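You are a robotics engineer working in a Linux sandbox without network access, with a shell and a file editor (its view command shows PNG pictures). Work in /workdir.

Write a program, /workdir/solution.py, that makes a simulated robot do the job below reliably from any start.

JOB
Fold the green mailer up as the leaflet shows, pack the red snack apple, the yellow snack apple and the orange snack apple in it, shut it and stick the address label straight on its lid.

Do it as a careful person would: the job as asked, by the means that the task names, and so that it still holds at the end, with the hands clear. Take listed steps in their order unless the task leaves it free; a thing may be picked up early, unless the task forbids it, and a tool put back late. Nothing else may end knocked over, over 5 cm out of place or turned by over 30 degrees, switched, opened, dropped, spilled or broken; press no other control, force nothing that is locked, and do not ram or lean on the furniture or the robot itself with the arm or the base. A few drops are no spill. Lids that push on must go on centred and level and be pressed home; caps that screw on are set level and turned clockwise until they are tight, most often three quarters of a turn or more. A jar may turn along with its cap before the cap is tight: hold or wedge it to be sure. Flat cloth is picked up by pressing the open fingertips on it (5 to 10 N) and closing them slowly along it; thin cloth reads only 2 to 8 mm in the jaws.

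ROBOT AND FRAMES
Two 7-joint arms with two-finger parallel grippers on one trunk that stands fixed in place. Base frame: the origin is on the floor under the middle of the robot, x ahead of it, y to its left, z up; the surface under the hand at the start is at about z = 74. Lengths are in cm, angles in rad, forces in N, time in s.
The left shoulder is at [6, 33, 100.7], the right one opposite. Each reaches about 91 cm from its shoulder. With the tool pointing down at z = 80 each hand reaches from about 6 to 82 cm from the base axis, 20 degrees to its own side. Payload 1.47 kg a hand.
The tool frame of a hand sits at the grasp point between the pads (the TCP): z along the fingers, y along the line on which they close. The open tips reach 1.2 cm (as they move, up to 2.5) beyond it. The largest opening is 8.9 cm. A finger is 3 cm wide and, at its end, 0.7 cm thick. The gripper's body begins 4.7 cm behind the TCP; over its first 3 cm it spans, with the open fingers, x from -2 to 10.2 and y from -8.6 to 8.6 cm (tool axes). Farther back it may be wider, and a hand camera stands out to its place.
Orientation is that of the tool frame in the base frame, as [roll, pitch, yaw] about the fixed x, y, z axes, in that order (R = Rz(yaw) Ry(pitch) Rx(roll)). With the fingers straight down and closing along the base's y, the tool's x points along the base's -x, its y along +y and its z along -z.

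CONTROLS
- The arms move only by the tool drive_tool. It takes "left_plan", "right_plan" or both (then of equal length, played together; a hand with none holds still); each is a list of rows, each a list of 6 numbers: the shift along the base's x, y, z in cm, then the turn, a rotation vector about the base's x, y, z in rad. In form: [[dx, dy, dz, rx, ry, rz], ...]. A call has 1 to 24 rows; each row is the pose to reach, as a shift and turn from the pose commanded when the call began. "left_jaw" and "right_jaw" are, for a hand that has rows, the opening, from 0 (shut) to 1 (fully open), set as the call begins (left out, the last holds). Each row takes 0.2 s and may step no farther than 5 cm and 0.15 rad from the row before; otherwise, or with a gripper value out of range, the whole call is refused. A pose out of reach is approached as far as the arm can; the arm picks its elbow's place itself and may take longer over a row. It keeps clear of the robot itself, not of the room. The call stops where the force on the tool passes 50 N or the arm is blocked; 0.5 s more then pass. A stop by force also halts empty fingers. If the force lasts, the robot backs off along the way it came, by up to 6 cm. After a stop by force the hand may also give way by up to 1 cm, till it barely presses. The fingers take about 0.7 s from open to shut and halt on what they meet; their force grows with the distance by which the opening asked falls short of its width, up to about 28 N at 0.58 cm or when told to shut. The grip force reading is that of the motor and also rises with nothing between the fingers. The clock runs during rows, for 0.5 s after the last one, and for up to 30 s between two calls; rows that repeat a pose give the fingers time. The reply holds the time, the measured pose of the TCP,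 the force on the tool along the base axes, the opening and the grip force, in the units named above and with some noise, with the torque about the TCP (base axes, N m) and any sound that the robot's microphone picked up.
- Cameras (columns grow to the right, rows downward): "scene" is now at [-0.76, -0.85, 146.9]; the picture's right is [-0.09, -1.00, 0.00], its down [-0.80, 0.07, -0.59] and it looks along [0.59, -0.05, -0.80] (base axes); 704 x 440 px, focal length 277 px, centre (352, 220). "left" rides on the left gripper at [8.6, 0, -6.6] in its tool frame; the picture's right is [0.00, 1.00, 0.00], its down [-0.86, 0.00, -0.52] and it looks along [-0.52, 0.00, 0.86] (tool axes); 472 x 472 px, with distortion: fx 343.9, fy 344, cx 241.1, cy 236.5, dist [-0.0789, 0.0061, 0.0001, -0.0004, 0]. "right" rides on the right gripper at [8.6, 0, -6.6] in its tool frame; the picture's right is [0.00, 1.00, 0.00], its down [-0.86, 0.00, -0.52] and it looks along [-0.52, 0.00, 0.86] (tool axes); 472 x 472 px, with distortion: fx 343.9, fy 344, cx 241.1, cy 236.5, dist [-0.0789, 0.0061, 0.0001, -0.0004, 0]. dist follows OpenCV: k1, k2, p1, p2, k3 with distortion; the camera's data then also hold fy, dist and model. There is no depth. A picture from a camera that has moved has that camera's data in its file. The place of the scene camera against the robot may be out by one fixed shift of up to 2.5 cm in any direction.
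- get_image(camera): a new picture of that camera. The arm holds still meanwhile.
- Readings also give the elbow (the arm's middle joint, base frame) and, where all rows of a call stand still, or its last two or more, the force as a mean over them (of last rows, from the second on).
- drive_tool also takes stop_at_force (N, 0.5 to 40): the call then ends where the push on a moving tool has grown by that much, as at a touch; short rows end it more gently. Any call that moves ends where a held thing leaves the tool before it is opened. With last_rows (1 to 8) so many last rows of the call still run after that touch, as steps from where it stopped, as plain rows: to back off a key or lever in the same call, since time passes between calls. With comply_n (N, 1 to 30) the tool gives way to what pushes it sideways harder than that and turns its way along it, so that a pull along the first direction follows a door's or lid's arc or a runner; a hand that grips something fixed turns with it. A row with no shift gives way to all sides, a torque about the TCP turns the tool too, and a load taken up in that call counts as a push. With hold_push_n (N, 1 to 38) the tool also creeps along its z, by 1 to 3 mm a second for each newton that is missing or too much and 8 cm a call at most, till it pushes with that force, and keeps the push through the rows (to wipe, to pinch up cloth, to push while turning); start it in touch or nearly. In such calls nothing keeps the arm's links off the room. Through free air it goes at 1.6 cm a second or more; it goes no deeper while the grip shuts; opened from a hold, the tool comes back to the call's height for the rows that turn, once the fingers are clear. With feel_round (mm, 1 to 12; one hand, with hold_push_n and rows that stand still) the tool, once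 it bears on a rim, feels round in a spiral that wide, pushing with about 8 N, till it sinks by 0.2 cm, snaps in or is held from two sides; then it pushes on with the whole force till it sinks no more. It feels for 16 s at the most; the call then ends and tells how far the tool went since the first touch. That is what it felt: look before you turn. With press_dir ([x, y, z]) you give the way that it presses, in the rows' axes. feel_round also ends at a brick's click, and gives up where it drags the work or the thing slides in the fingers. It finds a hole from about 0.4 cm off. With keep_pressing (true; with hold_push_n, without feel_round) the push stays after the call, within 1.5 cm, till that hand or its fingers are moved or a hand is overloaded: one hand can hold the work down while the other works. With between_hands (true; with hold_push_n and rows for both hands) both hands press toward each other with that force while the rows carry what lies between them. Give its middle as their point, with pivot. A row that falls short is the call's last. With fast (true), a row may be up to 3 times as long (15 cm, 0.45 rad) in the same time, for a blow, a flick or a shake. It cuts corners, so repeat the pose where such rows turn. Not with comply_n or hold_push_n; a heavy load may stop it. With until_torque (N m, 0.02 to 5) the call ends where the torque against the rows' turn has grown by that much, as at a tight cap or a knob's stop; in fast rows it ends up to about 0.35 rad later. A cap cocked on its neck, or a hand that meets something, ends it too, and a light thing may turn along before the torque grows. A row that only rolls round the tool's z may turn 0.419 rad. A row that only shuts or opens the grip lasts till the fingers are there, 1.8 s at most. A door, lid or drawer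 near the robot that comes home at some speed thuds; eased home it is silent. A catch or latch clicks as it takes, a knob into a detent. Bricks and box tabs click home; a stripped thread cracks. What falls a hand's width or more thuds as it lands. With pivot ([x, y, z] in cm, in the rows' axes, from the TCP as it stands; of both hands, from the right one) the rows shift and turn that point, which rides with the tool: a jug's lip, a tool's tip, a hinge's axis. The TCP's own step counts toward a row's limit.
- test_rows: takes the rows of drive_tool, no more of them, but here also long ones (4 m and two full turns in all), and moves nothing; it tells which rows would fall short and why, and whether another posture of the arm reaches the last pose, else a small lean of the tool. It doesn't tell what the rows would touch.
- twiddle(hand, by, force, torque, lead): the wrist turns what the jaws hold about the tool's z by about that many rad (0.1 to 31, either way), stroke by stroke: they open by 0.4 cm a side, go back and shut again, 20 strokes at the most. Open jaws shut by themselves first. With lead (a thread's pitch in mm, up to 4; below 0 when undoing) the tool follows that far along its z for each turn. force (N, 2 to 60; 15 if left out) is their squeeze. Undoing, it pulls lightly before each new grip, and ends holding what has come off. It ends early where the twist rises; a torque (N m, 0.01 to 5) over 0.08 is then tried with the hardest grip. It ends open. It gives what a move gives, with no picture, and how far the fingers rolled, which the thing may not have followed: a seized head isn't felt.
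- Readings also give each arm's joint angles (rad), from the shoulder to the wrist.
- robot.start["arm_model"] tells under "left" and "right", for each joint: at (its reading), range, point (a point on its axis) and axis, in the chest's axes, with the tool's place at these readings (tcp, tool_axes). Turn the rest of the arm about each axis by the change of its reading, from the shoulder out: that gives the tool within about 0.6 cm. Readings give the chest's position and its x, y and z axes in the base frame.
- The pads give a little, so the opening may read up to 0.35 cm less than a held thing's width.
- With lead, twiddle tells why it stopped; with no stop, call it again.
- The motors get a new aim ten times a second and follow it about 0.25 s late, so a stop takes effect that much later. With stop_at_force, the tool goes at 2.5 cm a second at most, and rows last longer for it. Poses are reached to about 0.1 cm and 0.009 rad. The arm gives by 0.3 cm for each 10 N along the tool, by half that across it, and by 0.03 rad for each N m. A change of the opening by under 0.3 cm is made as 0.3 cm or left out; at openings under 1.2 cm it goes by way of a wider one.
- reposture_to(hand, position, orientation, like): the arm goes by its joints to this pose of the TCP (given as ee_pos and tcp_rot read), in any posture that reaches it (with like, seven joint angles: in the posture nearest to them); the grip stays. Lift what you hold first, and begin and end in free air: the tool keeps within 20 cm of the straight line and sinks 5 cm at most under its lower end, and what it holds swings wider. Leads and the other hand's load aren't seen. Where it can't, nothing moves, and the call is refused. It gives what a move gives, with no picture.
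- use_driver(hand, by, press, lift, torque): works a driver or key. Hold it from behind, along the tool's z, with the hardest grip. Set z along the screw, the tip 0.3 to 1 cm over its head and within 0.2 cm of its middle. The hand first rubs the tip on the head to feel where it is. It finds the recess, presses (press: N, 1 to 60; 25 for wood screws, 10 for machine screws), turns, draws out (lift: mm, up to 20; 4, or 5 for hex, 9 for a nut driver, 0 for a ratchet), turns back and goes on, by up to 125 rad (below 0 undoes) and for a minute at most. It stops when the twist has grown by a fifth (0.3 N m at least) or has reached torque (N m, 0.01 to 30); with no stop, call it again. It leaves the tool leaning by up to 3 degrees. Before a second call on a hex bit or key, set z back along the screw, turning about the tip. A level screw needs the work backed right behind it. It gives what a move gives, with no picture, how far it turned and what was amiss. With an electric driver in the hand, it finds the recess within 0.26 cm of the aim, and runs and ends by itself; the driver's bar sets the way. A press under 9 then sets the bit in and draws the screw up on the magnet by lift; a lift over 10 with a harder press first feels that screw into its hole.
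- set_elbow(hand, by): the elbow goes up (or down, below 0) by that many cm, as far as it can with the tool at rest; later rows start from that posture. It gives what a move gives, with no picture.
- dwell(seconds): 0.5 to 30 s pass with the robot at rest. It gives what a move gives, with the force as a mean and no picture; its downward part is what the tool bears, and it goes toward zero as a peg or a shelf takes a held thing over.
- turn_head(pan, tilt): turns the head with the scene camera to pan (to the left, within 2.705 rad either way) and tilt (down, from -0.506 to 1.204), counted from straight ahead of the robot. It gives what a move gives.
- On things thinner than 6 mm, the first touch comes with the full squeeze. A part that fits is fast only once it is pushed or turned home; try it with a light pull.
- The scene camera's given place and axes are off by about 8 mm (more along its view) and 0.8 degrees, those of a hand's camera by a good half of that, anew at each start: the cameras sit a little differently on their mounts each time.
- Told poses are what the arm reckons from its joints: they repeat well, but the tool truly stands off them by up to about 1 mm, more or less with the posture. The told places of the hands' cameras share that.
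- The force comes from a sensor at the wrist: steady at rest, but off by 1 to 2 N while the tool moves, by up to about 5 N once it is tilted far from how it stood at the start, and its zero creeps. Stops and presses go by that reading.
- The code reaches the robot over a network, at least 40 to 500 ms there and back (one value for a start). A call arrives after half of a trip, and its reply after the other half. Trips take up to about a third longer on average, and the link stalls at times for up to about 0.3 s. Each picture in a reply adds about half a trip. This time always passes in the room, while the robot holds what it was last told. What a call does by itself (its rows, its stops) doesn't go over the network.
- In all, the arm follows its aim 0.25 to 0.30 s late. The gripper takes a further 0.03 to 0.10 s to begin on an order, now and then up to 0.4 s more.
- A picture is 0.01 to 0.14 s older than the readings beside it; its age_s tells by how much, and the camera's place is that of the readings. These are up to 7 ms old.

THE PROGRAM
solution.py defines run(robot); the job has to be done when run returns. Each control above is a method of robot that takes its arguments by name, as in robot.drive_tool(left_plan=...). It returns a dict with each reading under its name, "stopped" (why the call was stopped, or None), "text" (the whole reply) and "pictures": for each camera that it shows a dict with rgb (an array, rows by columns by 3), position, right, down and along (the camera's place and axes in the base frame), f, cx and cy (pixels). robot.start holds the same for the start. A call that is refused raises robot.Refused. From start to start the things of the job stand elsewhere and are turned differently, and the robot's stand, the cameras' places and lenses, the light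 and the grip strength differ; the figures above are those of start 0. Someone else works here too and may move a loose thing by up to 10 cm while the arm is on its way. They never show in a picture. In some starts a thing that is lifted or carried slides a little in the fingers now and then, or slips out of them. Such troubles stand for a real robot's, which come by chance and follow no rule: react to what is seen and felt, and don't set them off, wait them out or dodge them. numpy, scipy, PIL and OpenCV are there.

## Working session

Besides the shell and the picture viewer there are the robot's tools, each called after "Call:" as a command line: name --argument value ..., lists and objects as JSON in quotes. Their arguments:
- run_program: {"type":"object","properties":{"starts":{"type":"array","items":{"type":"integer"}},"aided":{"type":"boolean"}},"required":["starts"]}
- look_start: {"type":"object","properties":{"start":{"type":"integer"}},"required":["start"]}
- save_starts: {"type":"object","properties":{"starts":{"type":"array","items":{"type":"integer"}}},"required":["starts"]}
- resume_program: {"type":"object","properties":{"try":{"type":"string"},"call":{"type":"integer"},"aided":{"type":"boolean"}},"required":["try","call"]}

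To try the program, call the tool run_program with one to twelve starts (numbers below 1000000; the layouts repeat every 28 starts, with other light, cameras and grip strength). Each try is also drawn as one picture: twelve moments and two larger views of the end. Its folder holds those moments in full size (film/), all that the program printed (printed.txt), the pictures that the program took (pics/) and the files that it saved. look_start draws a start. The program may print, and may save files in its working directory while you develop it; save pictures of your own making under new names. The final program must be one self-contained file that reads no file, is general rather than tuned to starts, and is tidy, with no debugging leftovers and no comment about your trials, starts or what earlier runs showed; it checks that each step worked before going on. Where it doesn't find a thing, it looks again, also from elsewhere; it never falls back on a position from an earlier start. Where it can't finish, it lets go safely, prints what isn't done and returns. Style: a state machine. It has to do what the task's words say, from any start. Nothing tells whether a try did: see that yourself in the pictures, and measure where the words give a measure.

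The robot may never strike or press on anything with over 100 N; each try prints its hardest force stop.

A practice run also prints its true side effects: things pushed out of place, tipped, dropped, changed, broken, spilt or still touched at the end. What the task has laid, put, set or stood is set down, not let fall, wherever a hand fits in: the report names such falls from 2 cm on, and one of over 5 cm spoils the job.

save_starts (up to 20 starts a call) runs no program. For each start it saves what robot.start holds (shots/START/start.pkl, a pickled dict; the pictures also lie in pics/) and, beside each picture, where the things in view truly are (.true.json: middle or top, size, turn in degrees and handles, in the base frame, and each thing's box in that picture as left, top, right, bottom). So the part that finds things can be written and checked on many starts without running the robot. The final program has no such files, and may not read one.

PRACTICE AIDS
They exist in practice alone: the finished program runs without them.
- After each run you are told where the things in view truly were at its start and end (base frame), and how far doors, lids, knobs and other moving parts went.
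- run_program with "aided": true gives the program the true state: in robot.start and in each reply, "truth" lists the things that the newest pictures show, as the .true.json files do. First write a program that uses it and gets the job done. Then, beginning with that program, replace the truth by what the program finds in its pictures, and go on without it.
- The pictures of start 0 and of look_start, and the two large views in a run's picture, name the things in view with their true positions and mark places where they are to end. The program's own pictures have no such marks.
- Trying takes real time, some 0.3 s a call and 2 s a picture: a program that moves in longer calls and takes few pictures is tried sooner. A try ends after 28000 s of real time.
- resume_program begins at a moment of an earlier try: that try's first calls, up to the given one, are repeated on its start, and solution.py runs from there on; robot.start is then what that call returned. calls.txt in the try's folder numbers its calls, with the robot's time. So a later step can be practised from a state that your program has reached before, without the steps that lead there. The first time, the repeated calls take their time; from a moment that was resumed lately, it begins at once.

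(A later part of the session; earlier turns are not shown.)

View /workdir/dev/m.png

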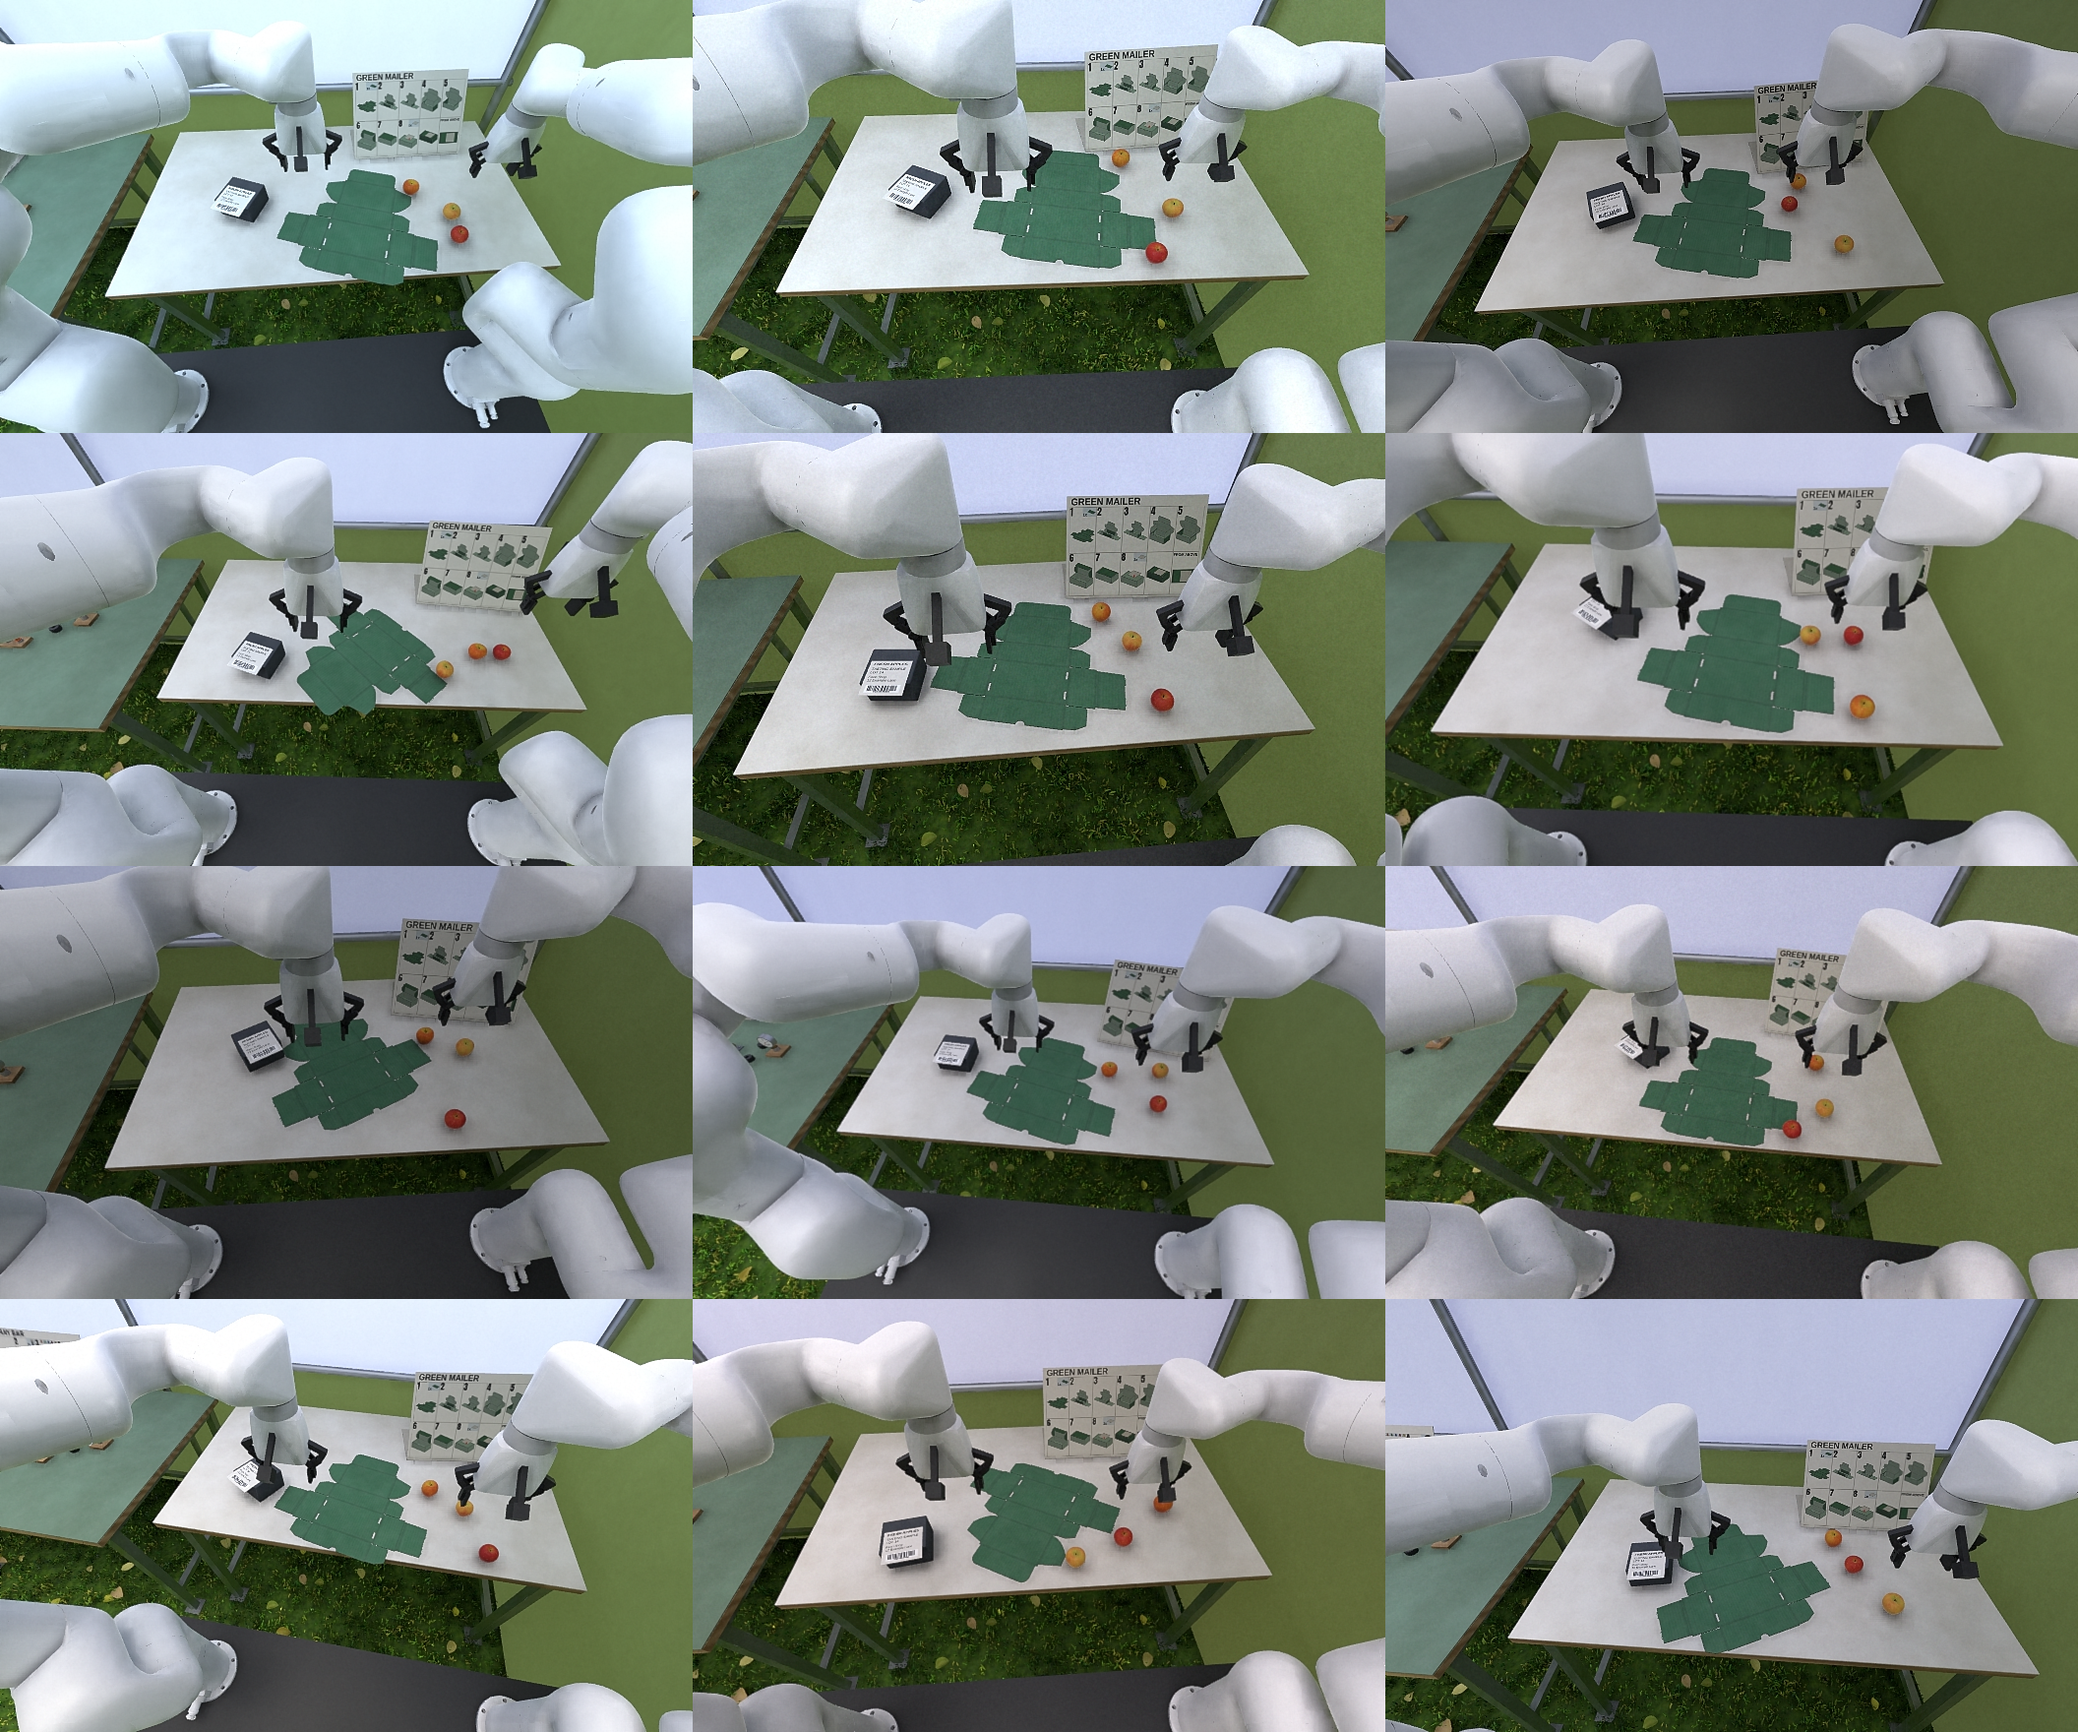

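View /workdir/dev/a.png

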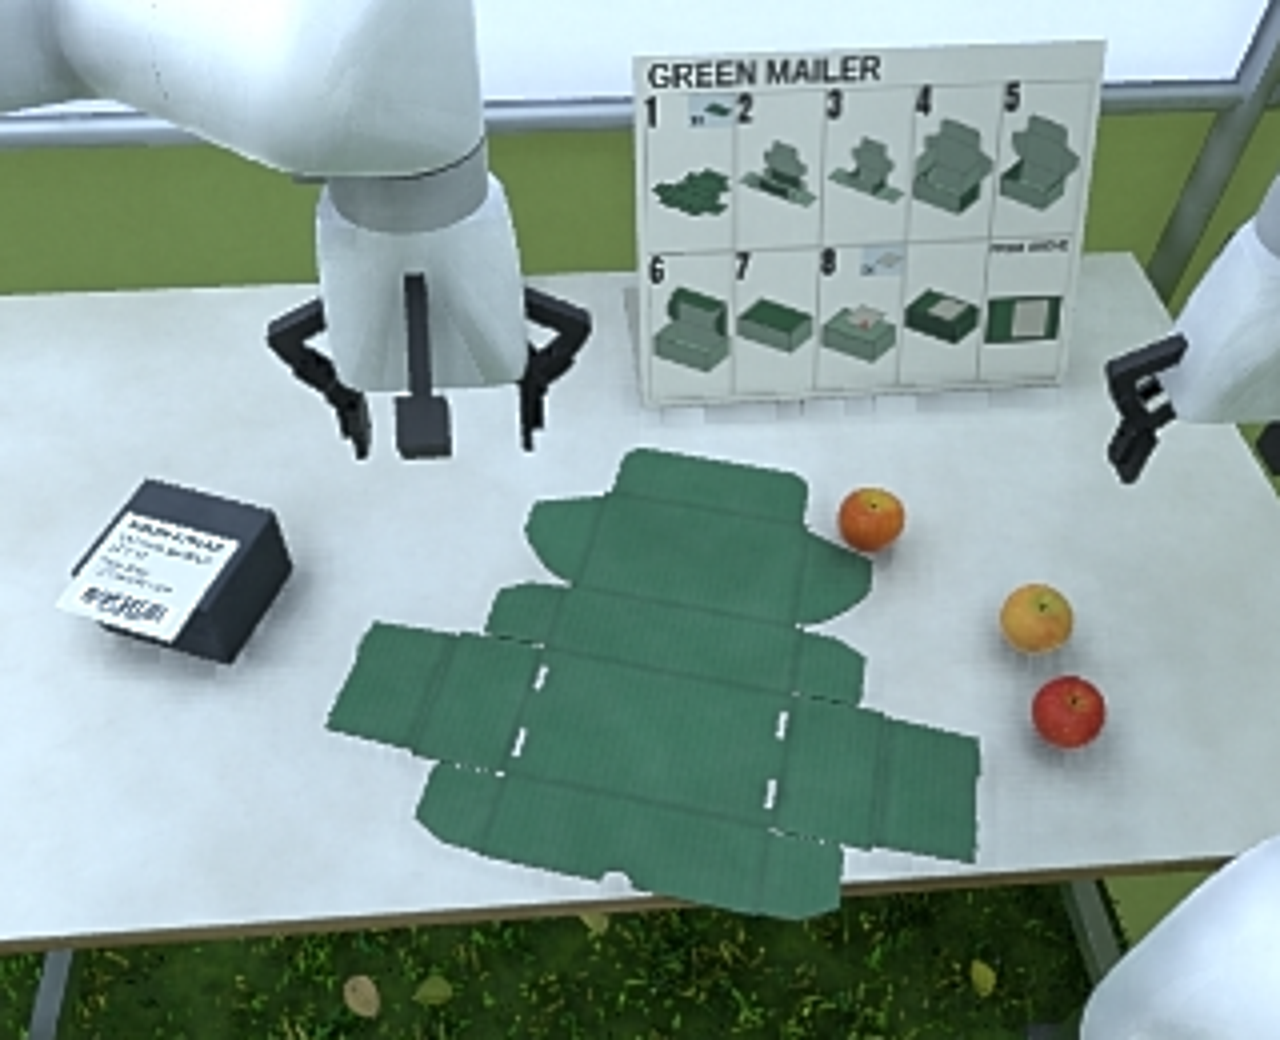

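```bash
cd /workdir; cat > dev/geo.py <<'E'
import json,pickle,numpy as np,collections
np.set_printoptions(precision=2,suppress=True)
D=collections.defaultdict(lambda: collections.defaultdict(list))
for s in range(28):
    T={}
    for c in ('scene','left','right'):
        d=json.load(open(f'shots/{s}/pics/000_{c}.true.json'))
        for t in d['things']: T[t['name']]=t
    m=T['green mailer']; a=np.radians(m['yaw']); R=np.array([[np.cos(a),-np.sin(a),0],[np.sin(a),np.cos(a),0],[0,0,1]])
    o=np.array(m['centre']); o[2]=74
    for k,t in T.items():
        if 'mailer' not in k: continue
        for f in ('centre','pivot','top'):
            if f in t: D[k][f].append(R.T@(np.array(t[f])-o))
        if 'handles' in t: D[k]['handle'].append(R.T@(np.array(t['handles'][0])-o))
        if 'axis' in t: D[k]['axis'].append(R.T@np.array(t['axis'])); D[k]['so'].append(t['shut_open']); D[k]['now'].append([t['now']])
for k,v in sorted(D.items()):
    print(k,len(v['centre']),{f:np.mean(x,0) for f,x in v.items() if len(x)})
E
python3 dev/geo.py
cat > solution.py <<'E'
import numpy as np
from scipy.spatial.transform import Rotation as Rot
from PIL import Image
def run(robot):
    def look(hand,pos,R,name):
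        try:
            r=robot.reposture_to(hand=hand,position=list(map(float,pos)),orientation=list(map(float,Rot.from_matrix(R).as_euler('xyz'))))
        except robot.Refused as e:
            print('refused',e); return
        print(r['text'])
        r=robot.get_image(camera=hand)
        print(r.keys())
    R0=np.diag([-1.,1,-1])
    Ry=lambda a:Rot.from_euler('y',a,degrees=True).as_matrix()
    Rz=lambda a:Rot.from_euler('z',a,degrees=True).as_matrix()
    look('left',[45,30,100],R0,'')
    look('right',[68,-32,92],Ry(-45)@R0,'')
    look('right',[74,-24,93],Ry(-50)@R0,'')
    look('right',[74,-42,93],Ry(-50)@R0,'')
    look('right',[74,-24,84],Ry(-50)@R0,'')
    look('right',[74,-42,84],Ry(-50)@R0,'')
    look('right',[48,-10,100],Ry(25)@R0,'')
    look('right',[45,-22,88],Ry(25)@R0,'')
    look('right',[45,-42,98],R0,'')
    look('left',[55,28,90],Ry(15)@R0,'')
    look('left',[44,31,81],Rz(-22)@Ry(-55)@R0,'')
    look('left',[44,31,95],R0,'')
E
```

```text
green mailer 28 {'centre': array([0. , 0. , 0.1])}
green mailer back wall 16 {'centre': array([0.02, 9.36, 0.1 ]), 'pivot': array([0.02, 5.89, 0.1 ]), 'axis': array([ 1., -0.,  0.]), 'so': array([90.,  0.]), 'now': array([0.])}
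green mailer front wall 23 {'centre': array([ 0.  , -9.34,  0.1 ]), 'pivot': array([ 0.01, -5.91,  0.1 ]), 'axis': array([-1., -0.,  0.]), 'so': array([90.,  0.]), 'now': array([0.])}
green mailer inside 0 {'top': array([0. , 0.4, 0.3])}
green mailer left back ear 22 {'centre': array([-12.62,   9.22,   0.1 ]), 'pivot': array([-9.98,  9.43,  0.1 ]), 'handle': array([-14.68,   8.83,   0.1 ]), 'axis': array([0., 1., 0.]), 'so': array([90.,  0.]), 'now': array([0.])}
green mailer left front ear 27 {'centre': array([-12.62,  -9.23,   0.1 ]), 'pivot': array([-9.99, -9.44,  0.1 ]), 'handle': array([-14.69,  -8.84,   0.1 ]), 'axis': array([0., 1., 0.]), 'so': array([90.,  0.]), 'now': array([0.])}
green mailer left inner wall 22 {'centre': array([-21.3 ,  -0.01,   0.1 ]), 'pivot': array([-17.91,  -0.01,   0.1 ]), 'handle': array([-23.94,  -0.01,   0.1 ]), 'axis': array([0., 1., 0.]), 'so': array([90.,  0.]), 'now': array([0.])}
green mailer left lid wing 7 {'centre': array([-11.78,  18.54,   0.1 ]), 'pivot': array([-9.2 , 18.37,  0.1 ]), 'handle': array([-14.4,  19.7,   0.1]), 'axis': array([-0.,  1.,  0.]), 'so': array([90.,  0.]), 'now': array([0.])}
green mailer left outer wall 26 {'centre': array([-13.79,   0.01,   0.1 ]), 'pivot': array([-10.33,  -0.  ,   0.1 ]), 'axis': array([0., 1., 0.]), 'so': array([90.,  0.]), 'now': array([0.])}
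green mailer left wall top 25 {'centre': array([-17.57,  -0.01,   0.1 ]), 'pivot': array([-17.23,  -0.01,   0.1 ]), 'axis': array([0., 1., 0.]), 'so': array([90.,  0.]), 'now': array([0.])}
green mailer lid 6 {'centre': array([ 0.03, 18.53,  0.1 ]), 'pivot': array([-0.01, 12.78,  0.1 ]), 'axis': array([1., 0., 0.]), 'so': array([90.,  0.]), 'now': array([0.])}
green mailer right back ear 8 {'centre': array([12.63,  9.17,  0.1 ]), 'pivot': array([10. ,  9.4,  0.1]), 'handle': array([14.7,  8.8,  0.1]), 'axis': array([-0., -1.,  0.]), 'so': array([90.,  0.]), 'now': array([0.])}
green mailer right front ear 16 {'centre': array([12.63, -9.22,  0.1 ]), 'pivot': array([10.01, -9.44,  0.1 ]), 'handle': array([14.69, -8.81,  0.1 ]), 'axis': array([-0., -1.,  0.]), 'so': array([90.,  0.]), 'now': array([0.])}
green mailer right inner wall 23 {'centre': array([21.32, -0.  ,  0.1 ]), 'pivot': array([17.91,  0.  ,  0.1 ]), 'handle': array([23.95,  0.  ,  0.1 ]), 'axis': array([-0., -1.,  0.]), 'so': array([90.,  0.]), 'now': array([0.])}
green mailer right lid wing 7 {'centre': array([11.77, 18.58,  0.1 ]), 'pivot': array([ 9.22, 18.36,  0.1 ]), 'handle': array([14.42, 19.7 ,  0.1 ]), 'axis': array([-0., -1.,  0.]), 'so': array([90.,  0.]), 'now': array([0.])}
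green mailer right outer wall 20 {'centre': array([13.79, -0.  ,  0.1 ]), 'pivot': array([10.33, -0.01,  0.1 ]), 'axis': array([-0., -1.,  0.]), 'so': array([90.,  0.]), 'now': array([0.])}
green mailer right wall top 20 {'centre': array([17.59,  0.  ,  0.1 ]), 'pivot': array([17.22, -0.01,  0.1 ]), 'axis': array([-0., -1.,  0.]), 'so': array([90.,  0.]), 'now': array([0.])}
green mailer tuck flap 4 {'centre': array([-0.01, 27.39,  0.1 ]), 'pivot': array([ 0.01, 24.27,  0.1 ]), 'handle': array([-0.01, 29.67,  0.1 ]), 'axis': array([ 1., -0.,  0.]), 'so': array([90.,  0.]), 'now': array([0.])}
```

Call:
run_program --starts '[0]' --aided true

```text
start 0: the program ran to its end; ended at 37 s after 24 calls; force stops 0; side effects: none; picture: runs/003_start0/film.png
truly, at the start (base frame, cm): green mailer middle [45.1, -10.2, 74.1], turned -107.0 degrees; snack apple middle [42.8, -41.4, 76.5], turned -7.0 degrees; green mailer inside top [45.4, -10.4, 74.3], turned -107.0 degrees; snack apple middle [51.9, -41.7, 76.6], turned 180.0 degrees; snack apple middle [63.5, -30.9, 76.6], turned 178.0 degrees; address label middle [57.5, 27.6, 81.5], turned -112.0 degrees; green mailer left outer wall middle [49.2, 2.9, 74.1], turned to -0.0 degrees (shut 90.0, open 0.0); green mailer left wall top middle [50.3, 6.5, 74.1], turned to 0.0 degrees (shut 90.0, open 0.0); green mailer left inner wall middle [51.4, 10.1, 74.1], turned to 0.0 degrees (shut 90.0, open 0.0); green mailer left back ear middle [57.6, -0.9, 74.1], turned to 0.0 degrees (shut 90.0, open 0.0); green mailer right inner wall middle [38.7, -30.6, 74.1], turned to 0.0 degrees (shut 90.0, open 0.0); green mailer left front ear middle [40.0, 4.6, 74.1], turned to -0.0 degrees (shut 90.0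, open 0.0); green mailer right wall top middle [39.8, -27.0, 74.1], turned to 0.0 degrees (shut 90.0, open 0.0); green mailer right back ear middle [50.1, -25.0, 74.1], turned to 0.0 degrees (shut 90.0, open 0.0); green mailer right lid wing middle [59.3, -27.0, 74.1], turned to 0.0 degrees (shut 90.0, open 0.0); green mailer back wall middle [54.0, -13.0, 74.1], turned to -0.0 degrees (shut 90.0, open 0.0)
truly, at the end (base frame, cm): green mailer middle [45.1, -10.2, 74.1], turned -107.0 degrees; snack apple middle [42.8, -41.4, 76.5], turned -7.0 degrees; green mailer inside top [45.4, -10.4, 74.3], turned -107.0 degrees; snack apple middle [51.9, -41.7, 76.6], turned 180.0 degrees; snack apple middle [63.5, -30.9, 76.6], turned 178.0 degrees; address label middle [57.5, 27.6, 81.5], turned -112.0 degrees; label feeder middle [60.6, 26.3, 77.7], turned -112.0 degrees; green mailer right inner wall middle [38.7, -30.6, 74.1], turned to 0.0 degrees (shut 90.0, open 0.0); green mailer right wall top middle [39.8, -27.0, 74.1], turned to 0.0 degrees (shut 90.0, open 0.0); green mailer right back ear middle [50.1, -25.0, 74.1], turned to 0.0 degrees (shut 90.0, open 0.0); green mailer left inner wall middle [51.4, 10.1, 74.1], turned to 0.0 degrees (shut 90.0, open 0.0); green mailer right outer wall middle [40.9, -23.4, 74.1], turned to -0.0 degrees (shut 90.0, open 0.0); green mailer right lid wing middle [59.3, -27.0, 74.1], turned to 0.0 degrees (shut 90.0, open 0.0); green mailer left wall top middle [50.3, 6.5, 74.1], turned to 0.0 degrees (shut 90.0, open 0.0); green mailer left front ear middle [40.0, 4.6, 74.1], turned to -0.0 degrees (shut 90.0, open 0.0); green mailer right front ear middle [32.5, -19.6, 74.1], turned to -0.0 degrees (shut 90.0, open 0.0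)
truly, parts that move: green mailer left outer wall turns from 90 (shut) to 0 (open) degrees: -0 at the start, -0 to -0 on the way, -0 at the end; green mailer left wall top turns from 90 (shut) to 0 (open) degrees: 0 at the start, 0 to 0 on the way, 0 at the end; green mailer left inner wall turns from 90 (shut) to 0 (open) degrees: 0 at the start, 0 to 0 on the way, 0 at the end; green mailer left back ear turns from 90 (shut) to 0 (open) degrees: 0 at the start, 0 to 0 on the way, 0 at the end; green mailer right inner wall turns from 90 (shut) to 0 (open) degrees: 0 at the start, 0 to 0 on the way, 0 at the end; green mailer left front ear turns from 90 (shut) to 0 (open) degrees: -0 at the start, -0 to -0 on the way, -0 at the end; green mailer right wall top turns from 90 (shut) to 0 (open) degrees: 0 at the start, 0 to 0 on the way, 0 at the end; green mailer right back ear turns from 90 (shut) to 0 (open) degrees: 0 at the start, 0 to 0 on the way, 0 at the end
 0.0, 1.0]]
head pan, tilt: [-0.089, 0.934]
dict_keys(['stopped', 'text', 'taken', 'truth', 'pictures'])
time: 27.3
left_ee_pos: [55.0, 27.97, 90.03]
left_tcp_rot: [3.138, -0.259, -3.14]
left_wrist_force: [0.4, -0.6, -0.1]
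left_moment: [0.08, 0.08, -0.03]
left_finger_gap: 8.89
left_gripper_force: 0.1
left_joint angles: [-0.871, 0.738, 1.251, 1.728, -0.604, 1.461, -2.602]
left_elbow: [23.29, 45.79, 121.3]
right_ee_pos: [44.98, -41.88, 97.99]
right_tcp_rot: [3.138, 0.002, -3.14]
right_wrist_force: [0.0, -0.3, 0.1]
right_moment: [0.04, 0.0, -0.01]
right_finger_gap: 8.89
right_gripper_force: 0.1
right_joint angles: [-1.712, 1.154, 2.025, 2.164, -0.97, 1.674, -2.562]
right_elbow: [6.99, -59.29, 114.7]
chest position: [-0.01, -0.0, 100.71]
chest axes: [[1.0, 0.0001, 0.0], [-0.0001, 1.0, 0.0], [0.0, 0.0, 1.0]]
head pan, tilt: [-0.089, 0.934]
dict_keys(['stopped', 'text', 'taken', 'truth', 'pictures'])
time: 32.1
left_ee_pos: [44.03, 31.02, 81.04]
left_tcp_rot: [-3.14, 0.964, 2.758]
left_wrist_force: [-1.8, 0.6, 0.9]
left_moment: [-0.01, -0.06, 0.0]
left_finger_gap: 8.89
left_gripper_force: 0.1
left_joint angles: [-0.133, -0.079, 0.037, 2.854, 2.464, 0.654, 0.281]
left_elbow: [8.91, 33.2, 130.31]
right_ee_pos: [44.97, -41.9, 97.99]
right_tcp_rot: [3.138, 0.002, -3.14]
right_wrist_force: [-0.1, -0.4, 0.1]
right_moment: [0.05, -0.02, 0.0]
right_finger_gap: 8.89
right_gripper_force: 0.0
right_joint angles: [-1.714, 1.154, 2.025, 2.164, -0.97, 1.674, -2.562]
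right_elbow: [6.99, -59.29, 114.7]
chest position: [-0.01, -0.01, 100.71]
chest axes: [[1.0, 0.0, 0.0], [0.0, 1.0, 0.0], [0.0, 0.0, 1.0]]
head pan, tilt: [-0.089, 0.934]
dict_keys(['stopped', 'text', 'taken', 'truth', 'pictures'])
time: 36.1
left_ee_pos: [43.98, 31.02, 94.98]
left_tcp_rot: [-3.141, 0.002, -3.141]
left_wrist_force: [0.1, -0.2, -0.2]
left_moment: [0.02, 0.01, -0.01]
left_finger_gap: 8.89
left_gripper_force: 0.0
left_joint angles: [-1.196, -0.667, 1.075, 2.344, 0.616, 1.225, 2.679]
left_elbow: [4.41, 16.31, 125.31]
right_ee_pos: [44.97, -41.9, 97.99]
right_tcp_rot: [3.138, 0.002, -3.14]
right_wrist_force: [-0.1, -0.5, 0.0]
right_moment: [0.06, -0.01, 0.0]
right_finger_gap: 8.89
right_gripper_force: 0.1
right_joint angles: [-1.714, 1.154, 2.025, 2.164, -0.97, 1.674, -2.562]
right_elbow: [6.99, -59.29, 114.7]
chest position: [-0.01, -0.01, 100.71]
chest axes: [[1.0, 0.0, 0.0], [0.0, 1.0, 0.0], [0.0, 0.0, 1.0]]
head pan, tilt: [-0.089, 0.934]
dict_keys(['stopped', 'text', 'taken', 'truth', 'pictures'])
```

```bash
cd /workdir; ls runs/003_start0 runs/003_start0/pics runs/003_start0/film; cat runs/003_start0/calls.txt | cut -c1-200| head -8; grep -n refused runs/003_start0/printed.txt
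cat > dev/mont.py <<'E'
import sys
from PIL import Image,ImageDraw
# mont.py out cols scale files...
out,cols,sc=sys.argv[1],int(sys.argv[2]),float(sys.argv[3])
fs=sys.argv[4:]
ims=[Image.open(f).convert('RGB') for f in fs]
ims=[i.resize((int(i.width*sc),int(i.height*sc)),Image.LANCZOS) for i in ims]
w=max(i.width for i in ims);h=max(i.height for i in ims)
W=Image.new('RGB',(w*cols,h*((len(ims)+cols-1)//cols)))
for k,i in enumerate(ims):
    ImageDraw.Draw(i).text((3,3),fs[k].split('/')[-1],fill=(255,255,0))
    W.paste(i,(w*(k%cols),h*(k//cols)))
W.save(out)
E
python3 dev/mont.py dev/m.png 4 1 $(ls runs/003_start0/pics/*.png | grep -v 000_)
```

```text
runs/003_start0:
calls.txt
film
film.png
pics
printed.txt
solution.py

runs/003_start0/film:
00_0s.png
01_5s.png
02_5s.png
03_11s.png
04_11s.png
05_19s.png
06_19s.png
07_24s.png
08_24s.png
09_32s.png
10_32s.png
11_37s.png

runs/003_start0/pics:
000_left.json
000_left.png
000_right.json
000_right.png
000_scene.json
000_scene.png
002_left.json
002_left.png
004_right.json
004_right.png
007_right.json
007_right.png
009_right.json
009_right.png
012_right.json
012_right.png
014_right.json
014_right.png
017_right.json
017_right.png
019_right.json
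019_right.png
022_right.json
022_right.png
024_left.json
024_left.png
027_left.json
027_left.png
029_left.json
029_left.png
1 2.1 s reposture_to
2 2.3 s get_image
3 4.9 s reposture_to
4 5.2 s get_image
5 6.7 s reposture_to
6 7.0 s get_image
7 9.1 s reposture_to
8 9.4 s get_image
```

View /workdir/dev/m.png

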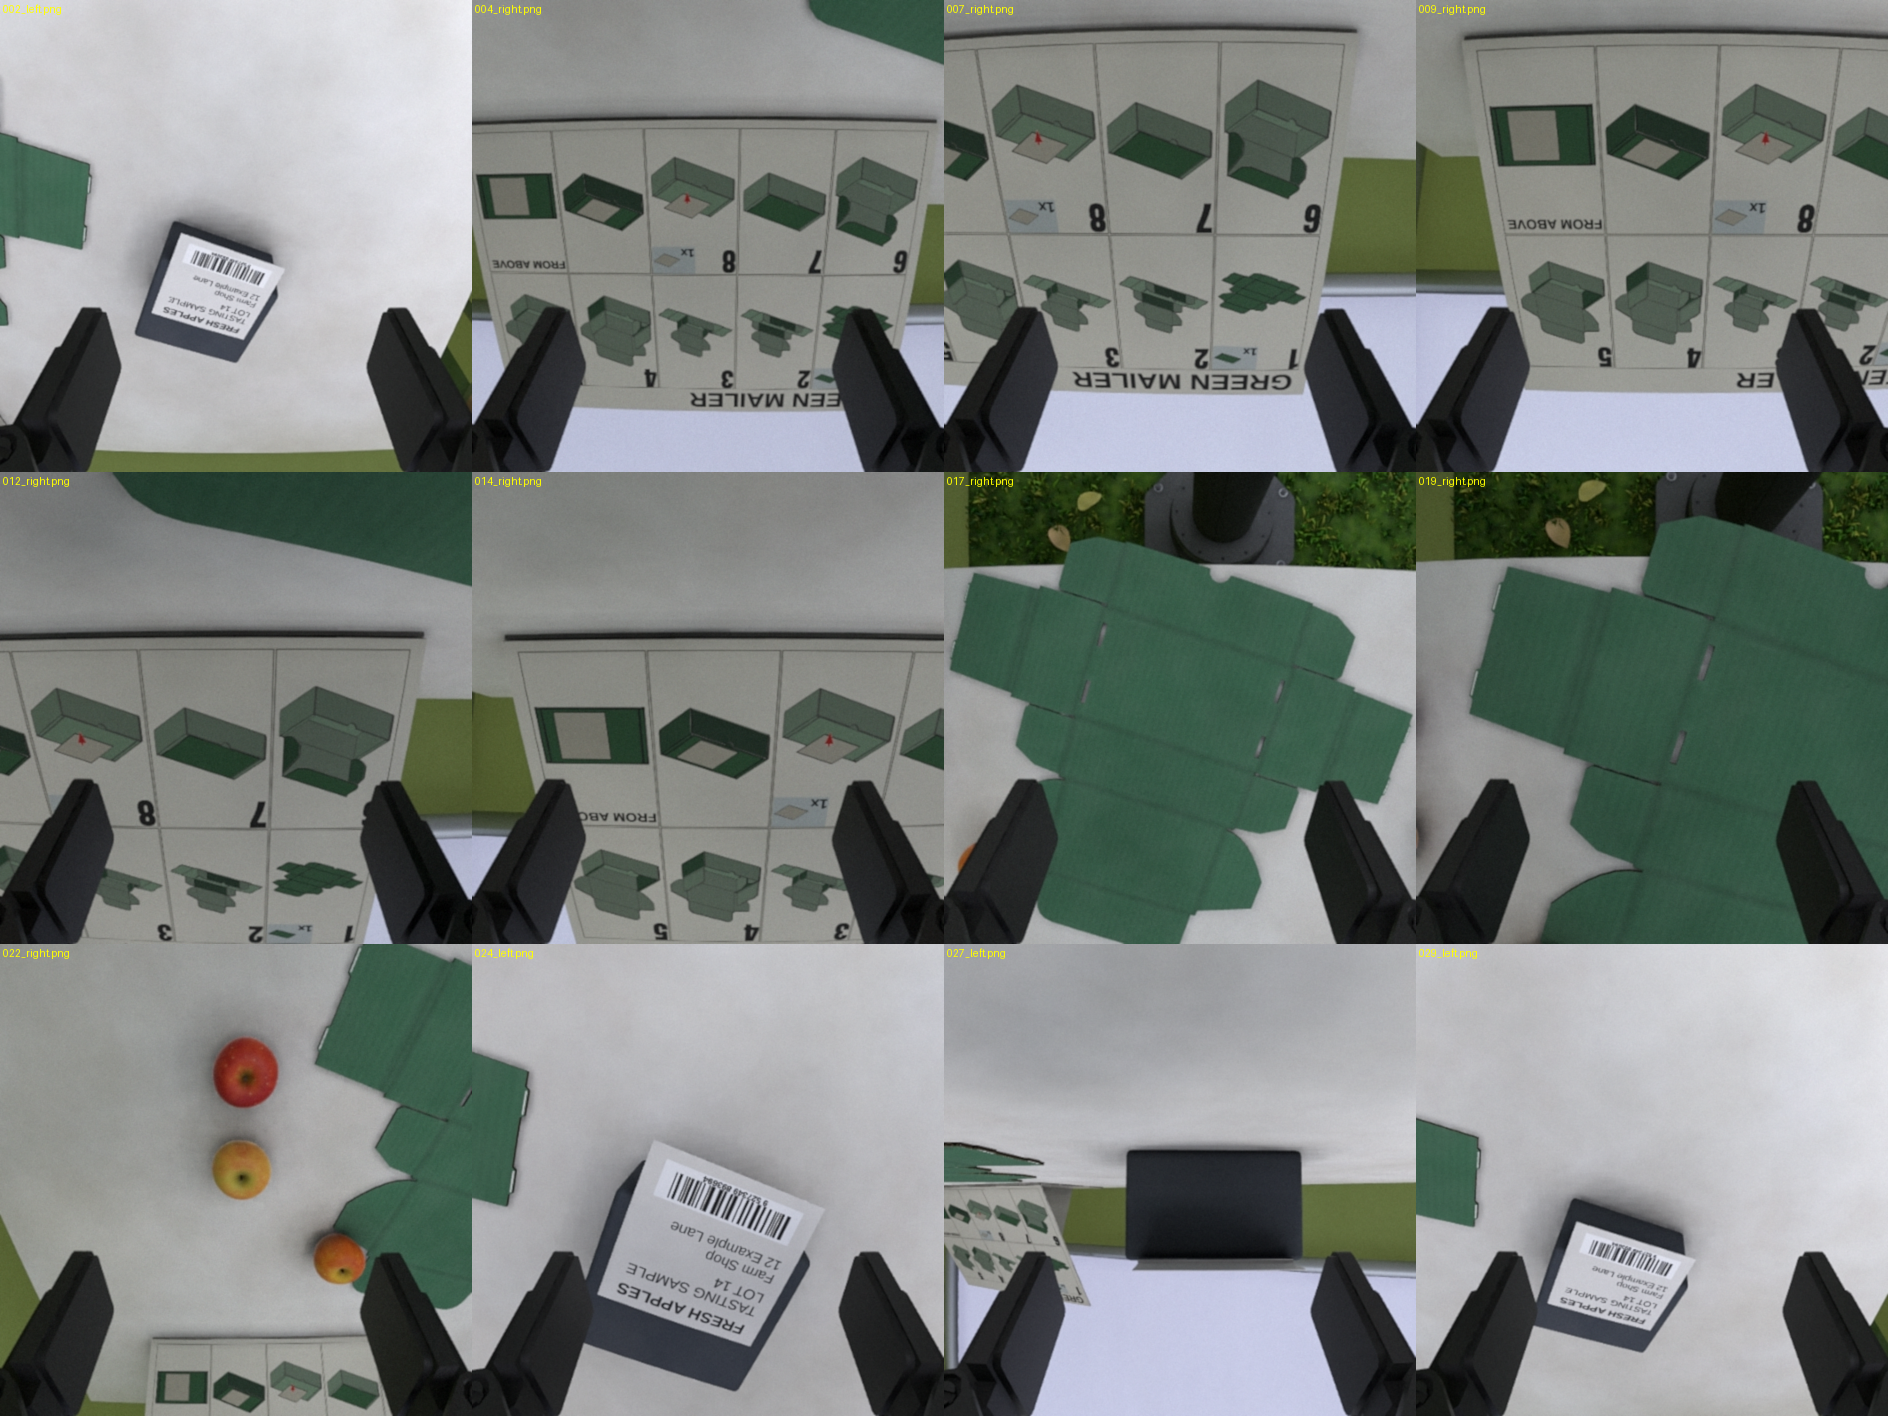

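```bash
cd /workdir; python3 -c "
from PIL import Image
p='runs/003_start0/pics/'
W=Image.new('RGB',(1800,1250))
a=Image.open(p+'012_right.png').crop((0,170,472,472)).rotate(180).resize((900,576),Image.LANCZOS)
b=Image.open(p+'014_right.png').crop((0,170,472,472)).rotate(180).resize((900,576),Image.LANCZOS)
W.paste(a,(0,0));W.paste(b,(900,0))
a=Image.open(p+'007_right.png').crop((90,240,390,370)).rotate(180).resize((900,390),Image.LANCZOS)
b=Image.open(p+'009_right.png').crop((90,240,390,370)).rotate(180).resize((900,390),Image.LANCZOS)
W.paste(a,(0,580));W.paste(b,(900,580))
W.crop((0,0,1800,970)).save('dev/a.png')
"
```

```text
(no output)
```

View /workdir/dev/a.png

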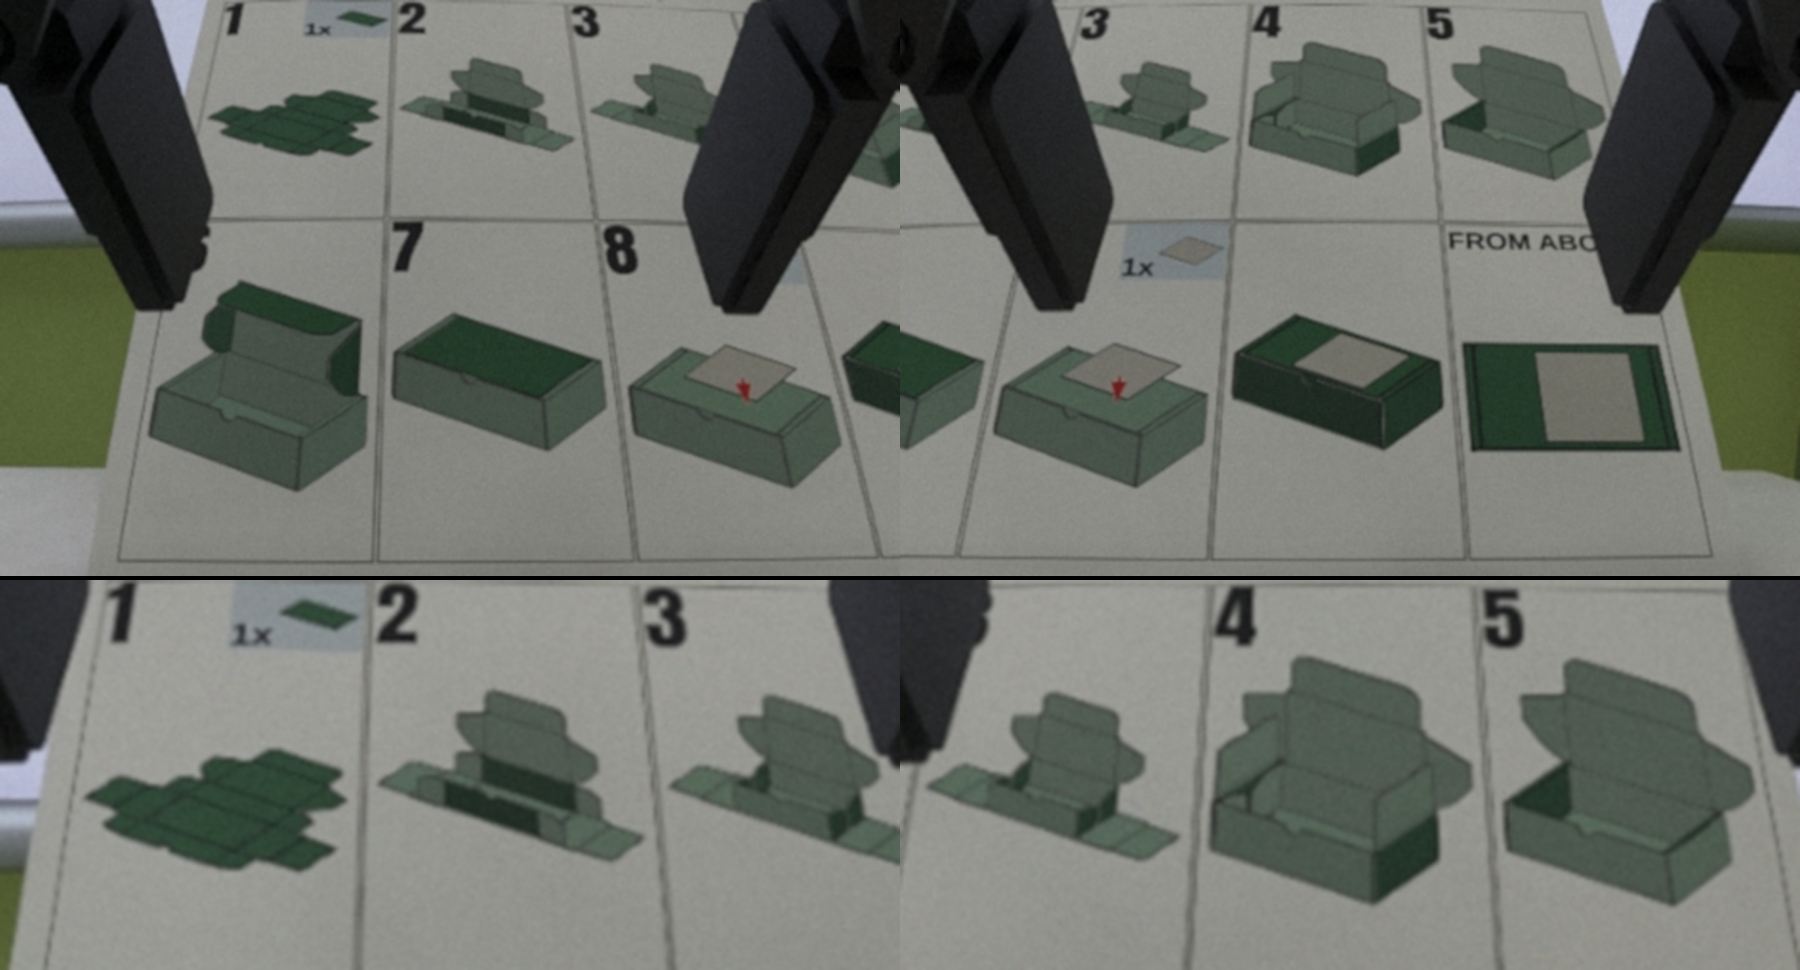

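```bash
cd /workdir
cat > dev/lib.py <<'E'
import math, time
import numpy as np
from scipy.spatial.transform import Rotation as Rot
np.set_printoptions(precision=2, suppress=True, linewidth=160)
A = lambda *v: np.array(v, float)
def unit(v): v=np.asarray(v,float); return v/np.linalg.norm(v)
def rot(axis, deg): return Rot.from_rotvec(unit(axis)*math.radians(deg)).as_matrix()
def aim(z, x):
    z=unit(z); x=np.asarray(x,float); x=unit(x-z*(x@z)); return np.column_stack([x,np.cross(z,x),z])
def tip_len(gap):
    s=(gap/2-0.9)/5.5
    return 5.5*math.sqrt(1-s*s)-2.99
OPEN=8.89
class Bot:
    def __init__(s, robot):
        s.r=robot; s.last=robot.start; s.cmd={}; s.gap={}; s.truth={}
        for h in ('left','right'):
            s.cmd[h]=s.meas(h); s.gap[h]=s.last[h+'_finger_gap']
        s.note(robot.start)
    def note(s,rep):
        for t in rep.get('truth',[]) or []:
            s.truth[t['name']]=t
    def meas(s,h):
        return A(*s.last[h+'_ee_pos']), Rot.from_euler('xyz',s.last[h+'_tcp_rot']).as_matrix()
    def force(s,h): return A(*s.last[h+'_wrist_force'])
    def sync(s,h): s.cmd[h]=s.meas(h)
    def jump(s,h,p,R,like=None):
        kw={} if like is None else {'like':list(map(float,like))}
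        s.last=s.r.reposture_to(hand=h,position=list(map(float,p)),orientation=list(map(float,Rot.from_matrix(R).as_euler('xyz'))),**kw)
        s.cmd[h]=(A(*p),R)
        if s.last['stopped']: print('STOP jump',h,s.last['stopped']); s.sync(h)
    def rows(s,plans,gaps=None,**opt):
        n=max(len(v) for v in plans.values())
        plans={h:list(v)+[v[-1]]*(n-len(v)) for h,v in plans.items()}
        for i in range(0,n,24):
            kw=dict(opt)
            for h,v in plans.items():
                p0,R0=s.cmd[h]
                kw[h+'_plan']=[[float(c) for c in list(p-p0)+list(Rot.from_matrix(R@R0.T).as_rotvec())] for p,R in v[i:i+24]]
                if gaps and h in gaps and i==0:
                    kw[h+'_jaw']=float(min(1,max(0,gaps[h]/OPEN))); s.gap[h]=gaps[h]
            s.last=s.r.drive_tool(**kw); s.note(s.last)
            for h,v in plans.items():
                s.cmd[h]=v[i:i+24][-1]
                if s.last['stopped'] or 'hold_push_n' in opt or 'comply_n' in opt: s.sync(h)
            if s.last['stopped']:
                if 'stop_at_force' not in opt: print('STOP',s.last['stopped'])
                break
        return s.last['stopped']
    def path(s,h,way,step=3.0,turn=0.14):
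        out=[]; p0,R0=s.cmd[h]
        for p,R in way:
            R=R0 if R is None else R
            rv=Rot.from_matrix(R@R0.T).as_rotvec()
            n=max(1,math.ceil(max(np.linalg.norm(p-p0)/step,np.linalg.norm(rv)/turn)-1e-6))
            out+=[(p0+(p-p0)*k/n,Rot.from_rotvec(rv*k/n).as_matrix()@R0) for k in range(1,n+1)]
            p0,R0=p,R
        return out
    def go(s,h,way,gap=None,step=3.0,turn=0.14,**opt):
        return s.rows({h:s.path(h,way,step,turn)},None if gap is None else {h:gap},**opt)
    def shift(s,h,d,**k): return s.go(h,[(s.cmd[h][0]+A(*d),None)],**k)
    def jaw(s,h,gap,n=1): return s.rows({h:[s.cmd[h]]*n},{h:gap})
    def pic(s,c):
        rep=s.r.get_image(camera=c); s.note(rep); s.seen=rep.get('truth',[]); return rep['pictures'][c]
    def say(s,tag,h):
        p,R=s.meas(h)
        print(f"{tag} t={s.last['time']} {h} p={p} err={p-s.cmd[h][0]} F={s.force(h)} M={s.last[h+'_moment']} gap={s.last[h+'_finger_gap']} stop={s.last['stopped']}")
    def angles(s,tag='',cams=('scene',)):
        d={}
        for c in cams:
            s.pic(c)
            for t in s.seen:
                if 'now' in t: d[t['name'][13:]]=t['now']
                if t['name']=='green mailer': d['M']=(t['centre'],t['yaw'],t['tilt'])
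        print('ANG',tag,{k:v for k,v in d.items() if v!=0})
        return d
class Frame:
    def __init__(s,x,y,yaw):
        s.o=A(x,y,74.0); s.R=rot([0,0,1],yaw)
    def p(s,*v): return s.o+s.R@A(*v)
    def d(s,*v): return s.R@A(*v)
    def aim(s,z,x): return s.R@aim(z,x)
    def inv(s,p): return s.R.T@(p-s.o)
def tcp(point,R,gap=0.0,x=0.0,y=0.0):
    return point-R@A(x,y,tip_len(gap)),R
E
cat > dev/e1.py <<'E'
def run(robot):
    b=Bot(robot)
    m=b.truth['green mailer']; F=Frame(m['centre'][0],m['centre'][1],m['yaw'])
    t0=time.time()
    RL=F.aim([0.5,0,-0.87],[0,1,0])
    b.jaw('left',0)
    b.jump('left',*tcp(F.p(-6,2,12),RL))
    b.go('left',[tcp(F.p(-6,2,1.5),RL)]); b.say('over','left')
    b.rows({'left':[b.cmd['left']]*10},hold_push_n=12,press_dir=[0,0,-1],keep_pressing=True); b.say('press','left')
    print(b.last['text'][-400:])
    RR=F.aim([0,0,-1],[1,0,0])
    b.jump('right',*tcp(F.p(6,-13.5+4.45,14),RR,OPEN))
    print(b.last['right_joint angles'])
    b.go('right',[tcp(F.p(6,-13.5+4.45,1.0),RR,OPEN)]); b.say('over','right')
    b.pic('right'); b.pic('left')
    b.shift('right',[0,0,-1.2],step=0.06,stop_at_force=2); b.say('touch','right')
    print(b.last['text'][-400:])
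    b.shift('right',[0,0,0.0]); b.say('same','right')
    print('real',time.time()-t0)
    b.angles('0')
E
cat dev/lib.py dev/e1.py > solution.py
```

```text
(no output)
```

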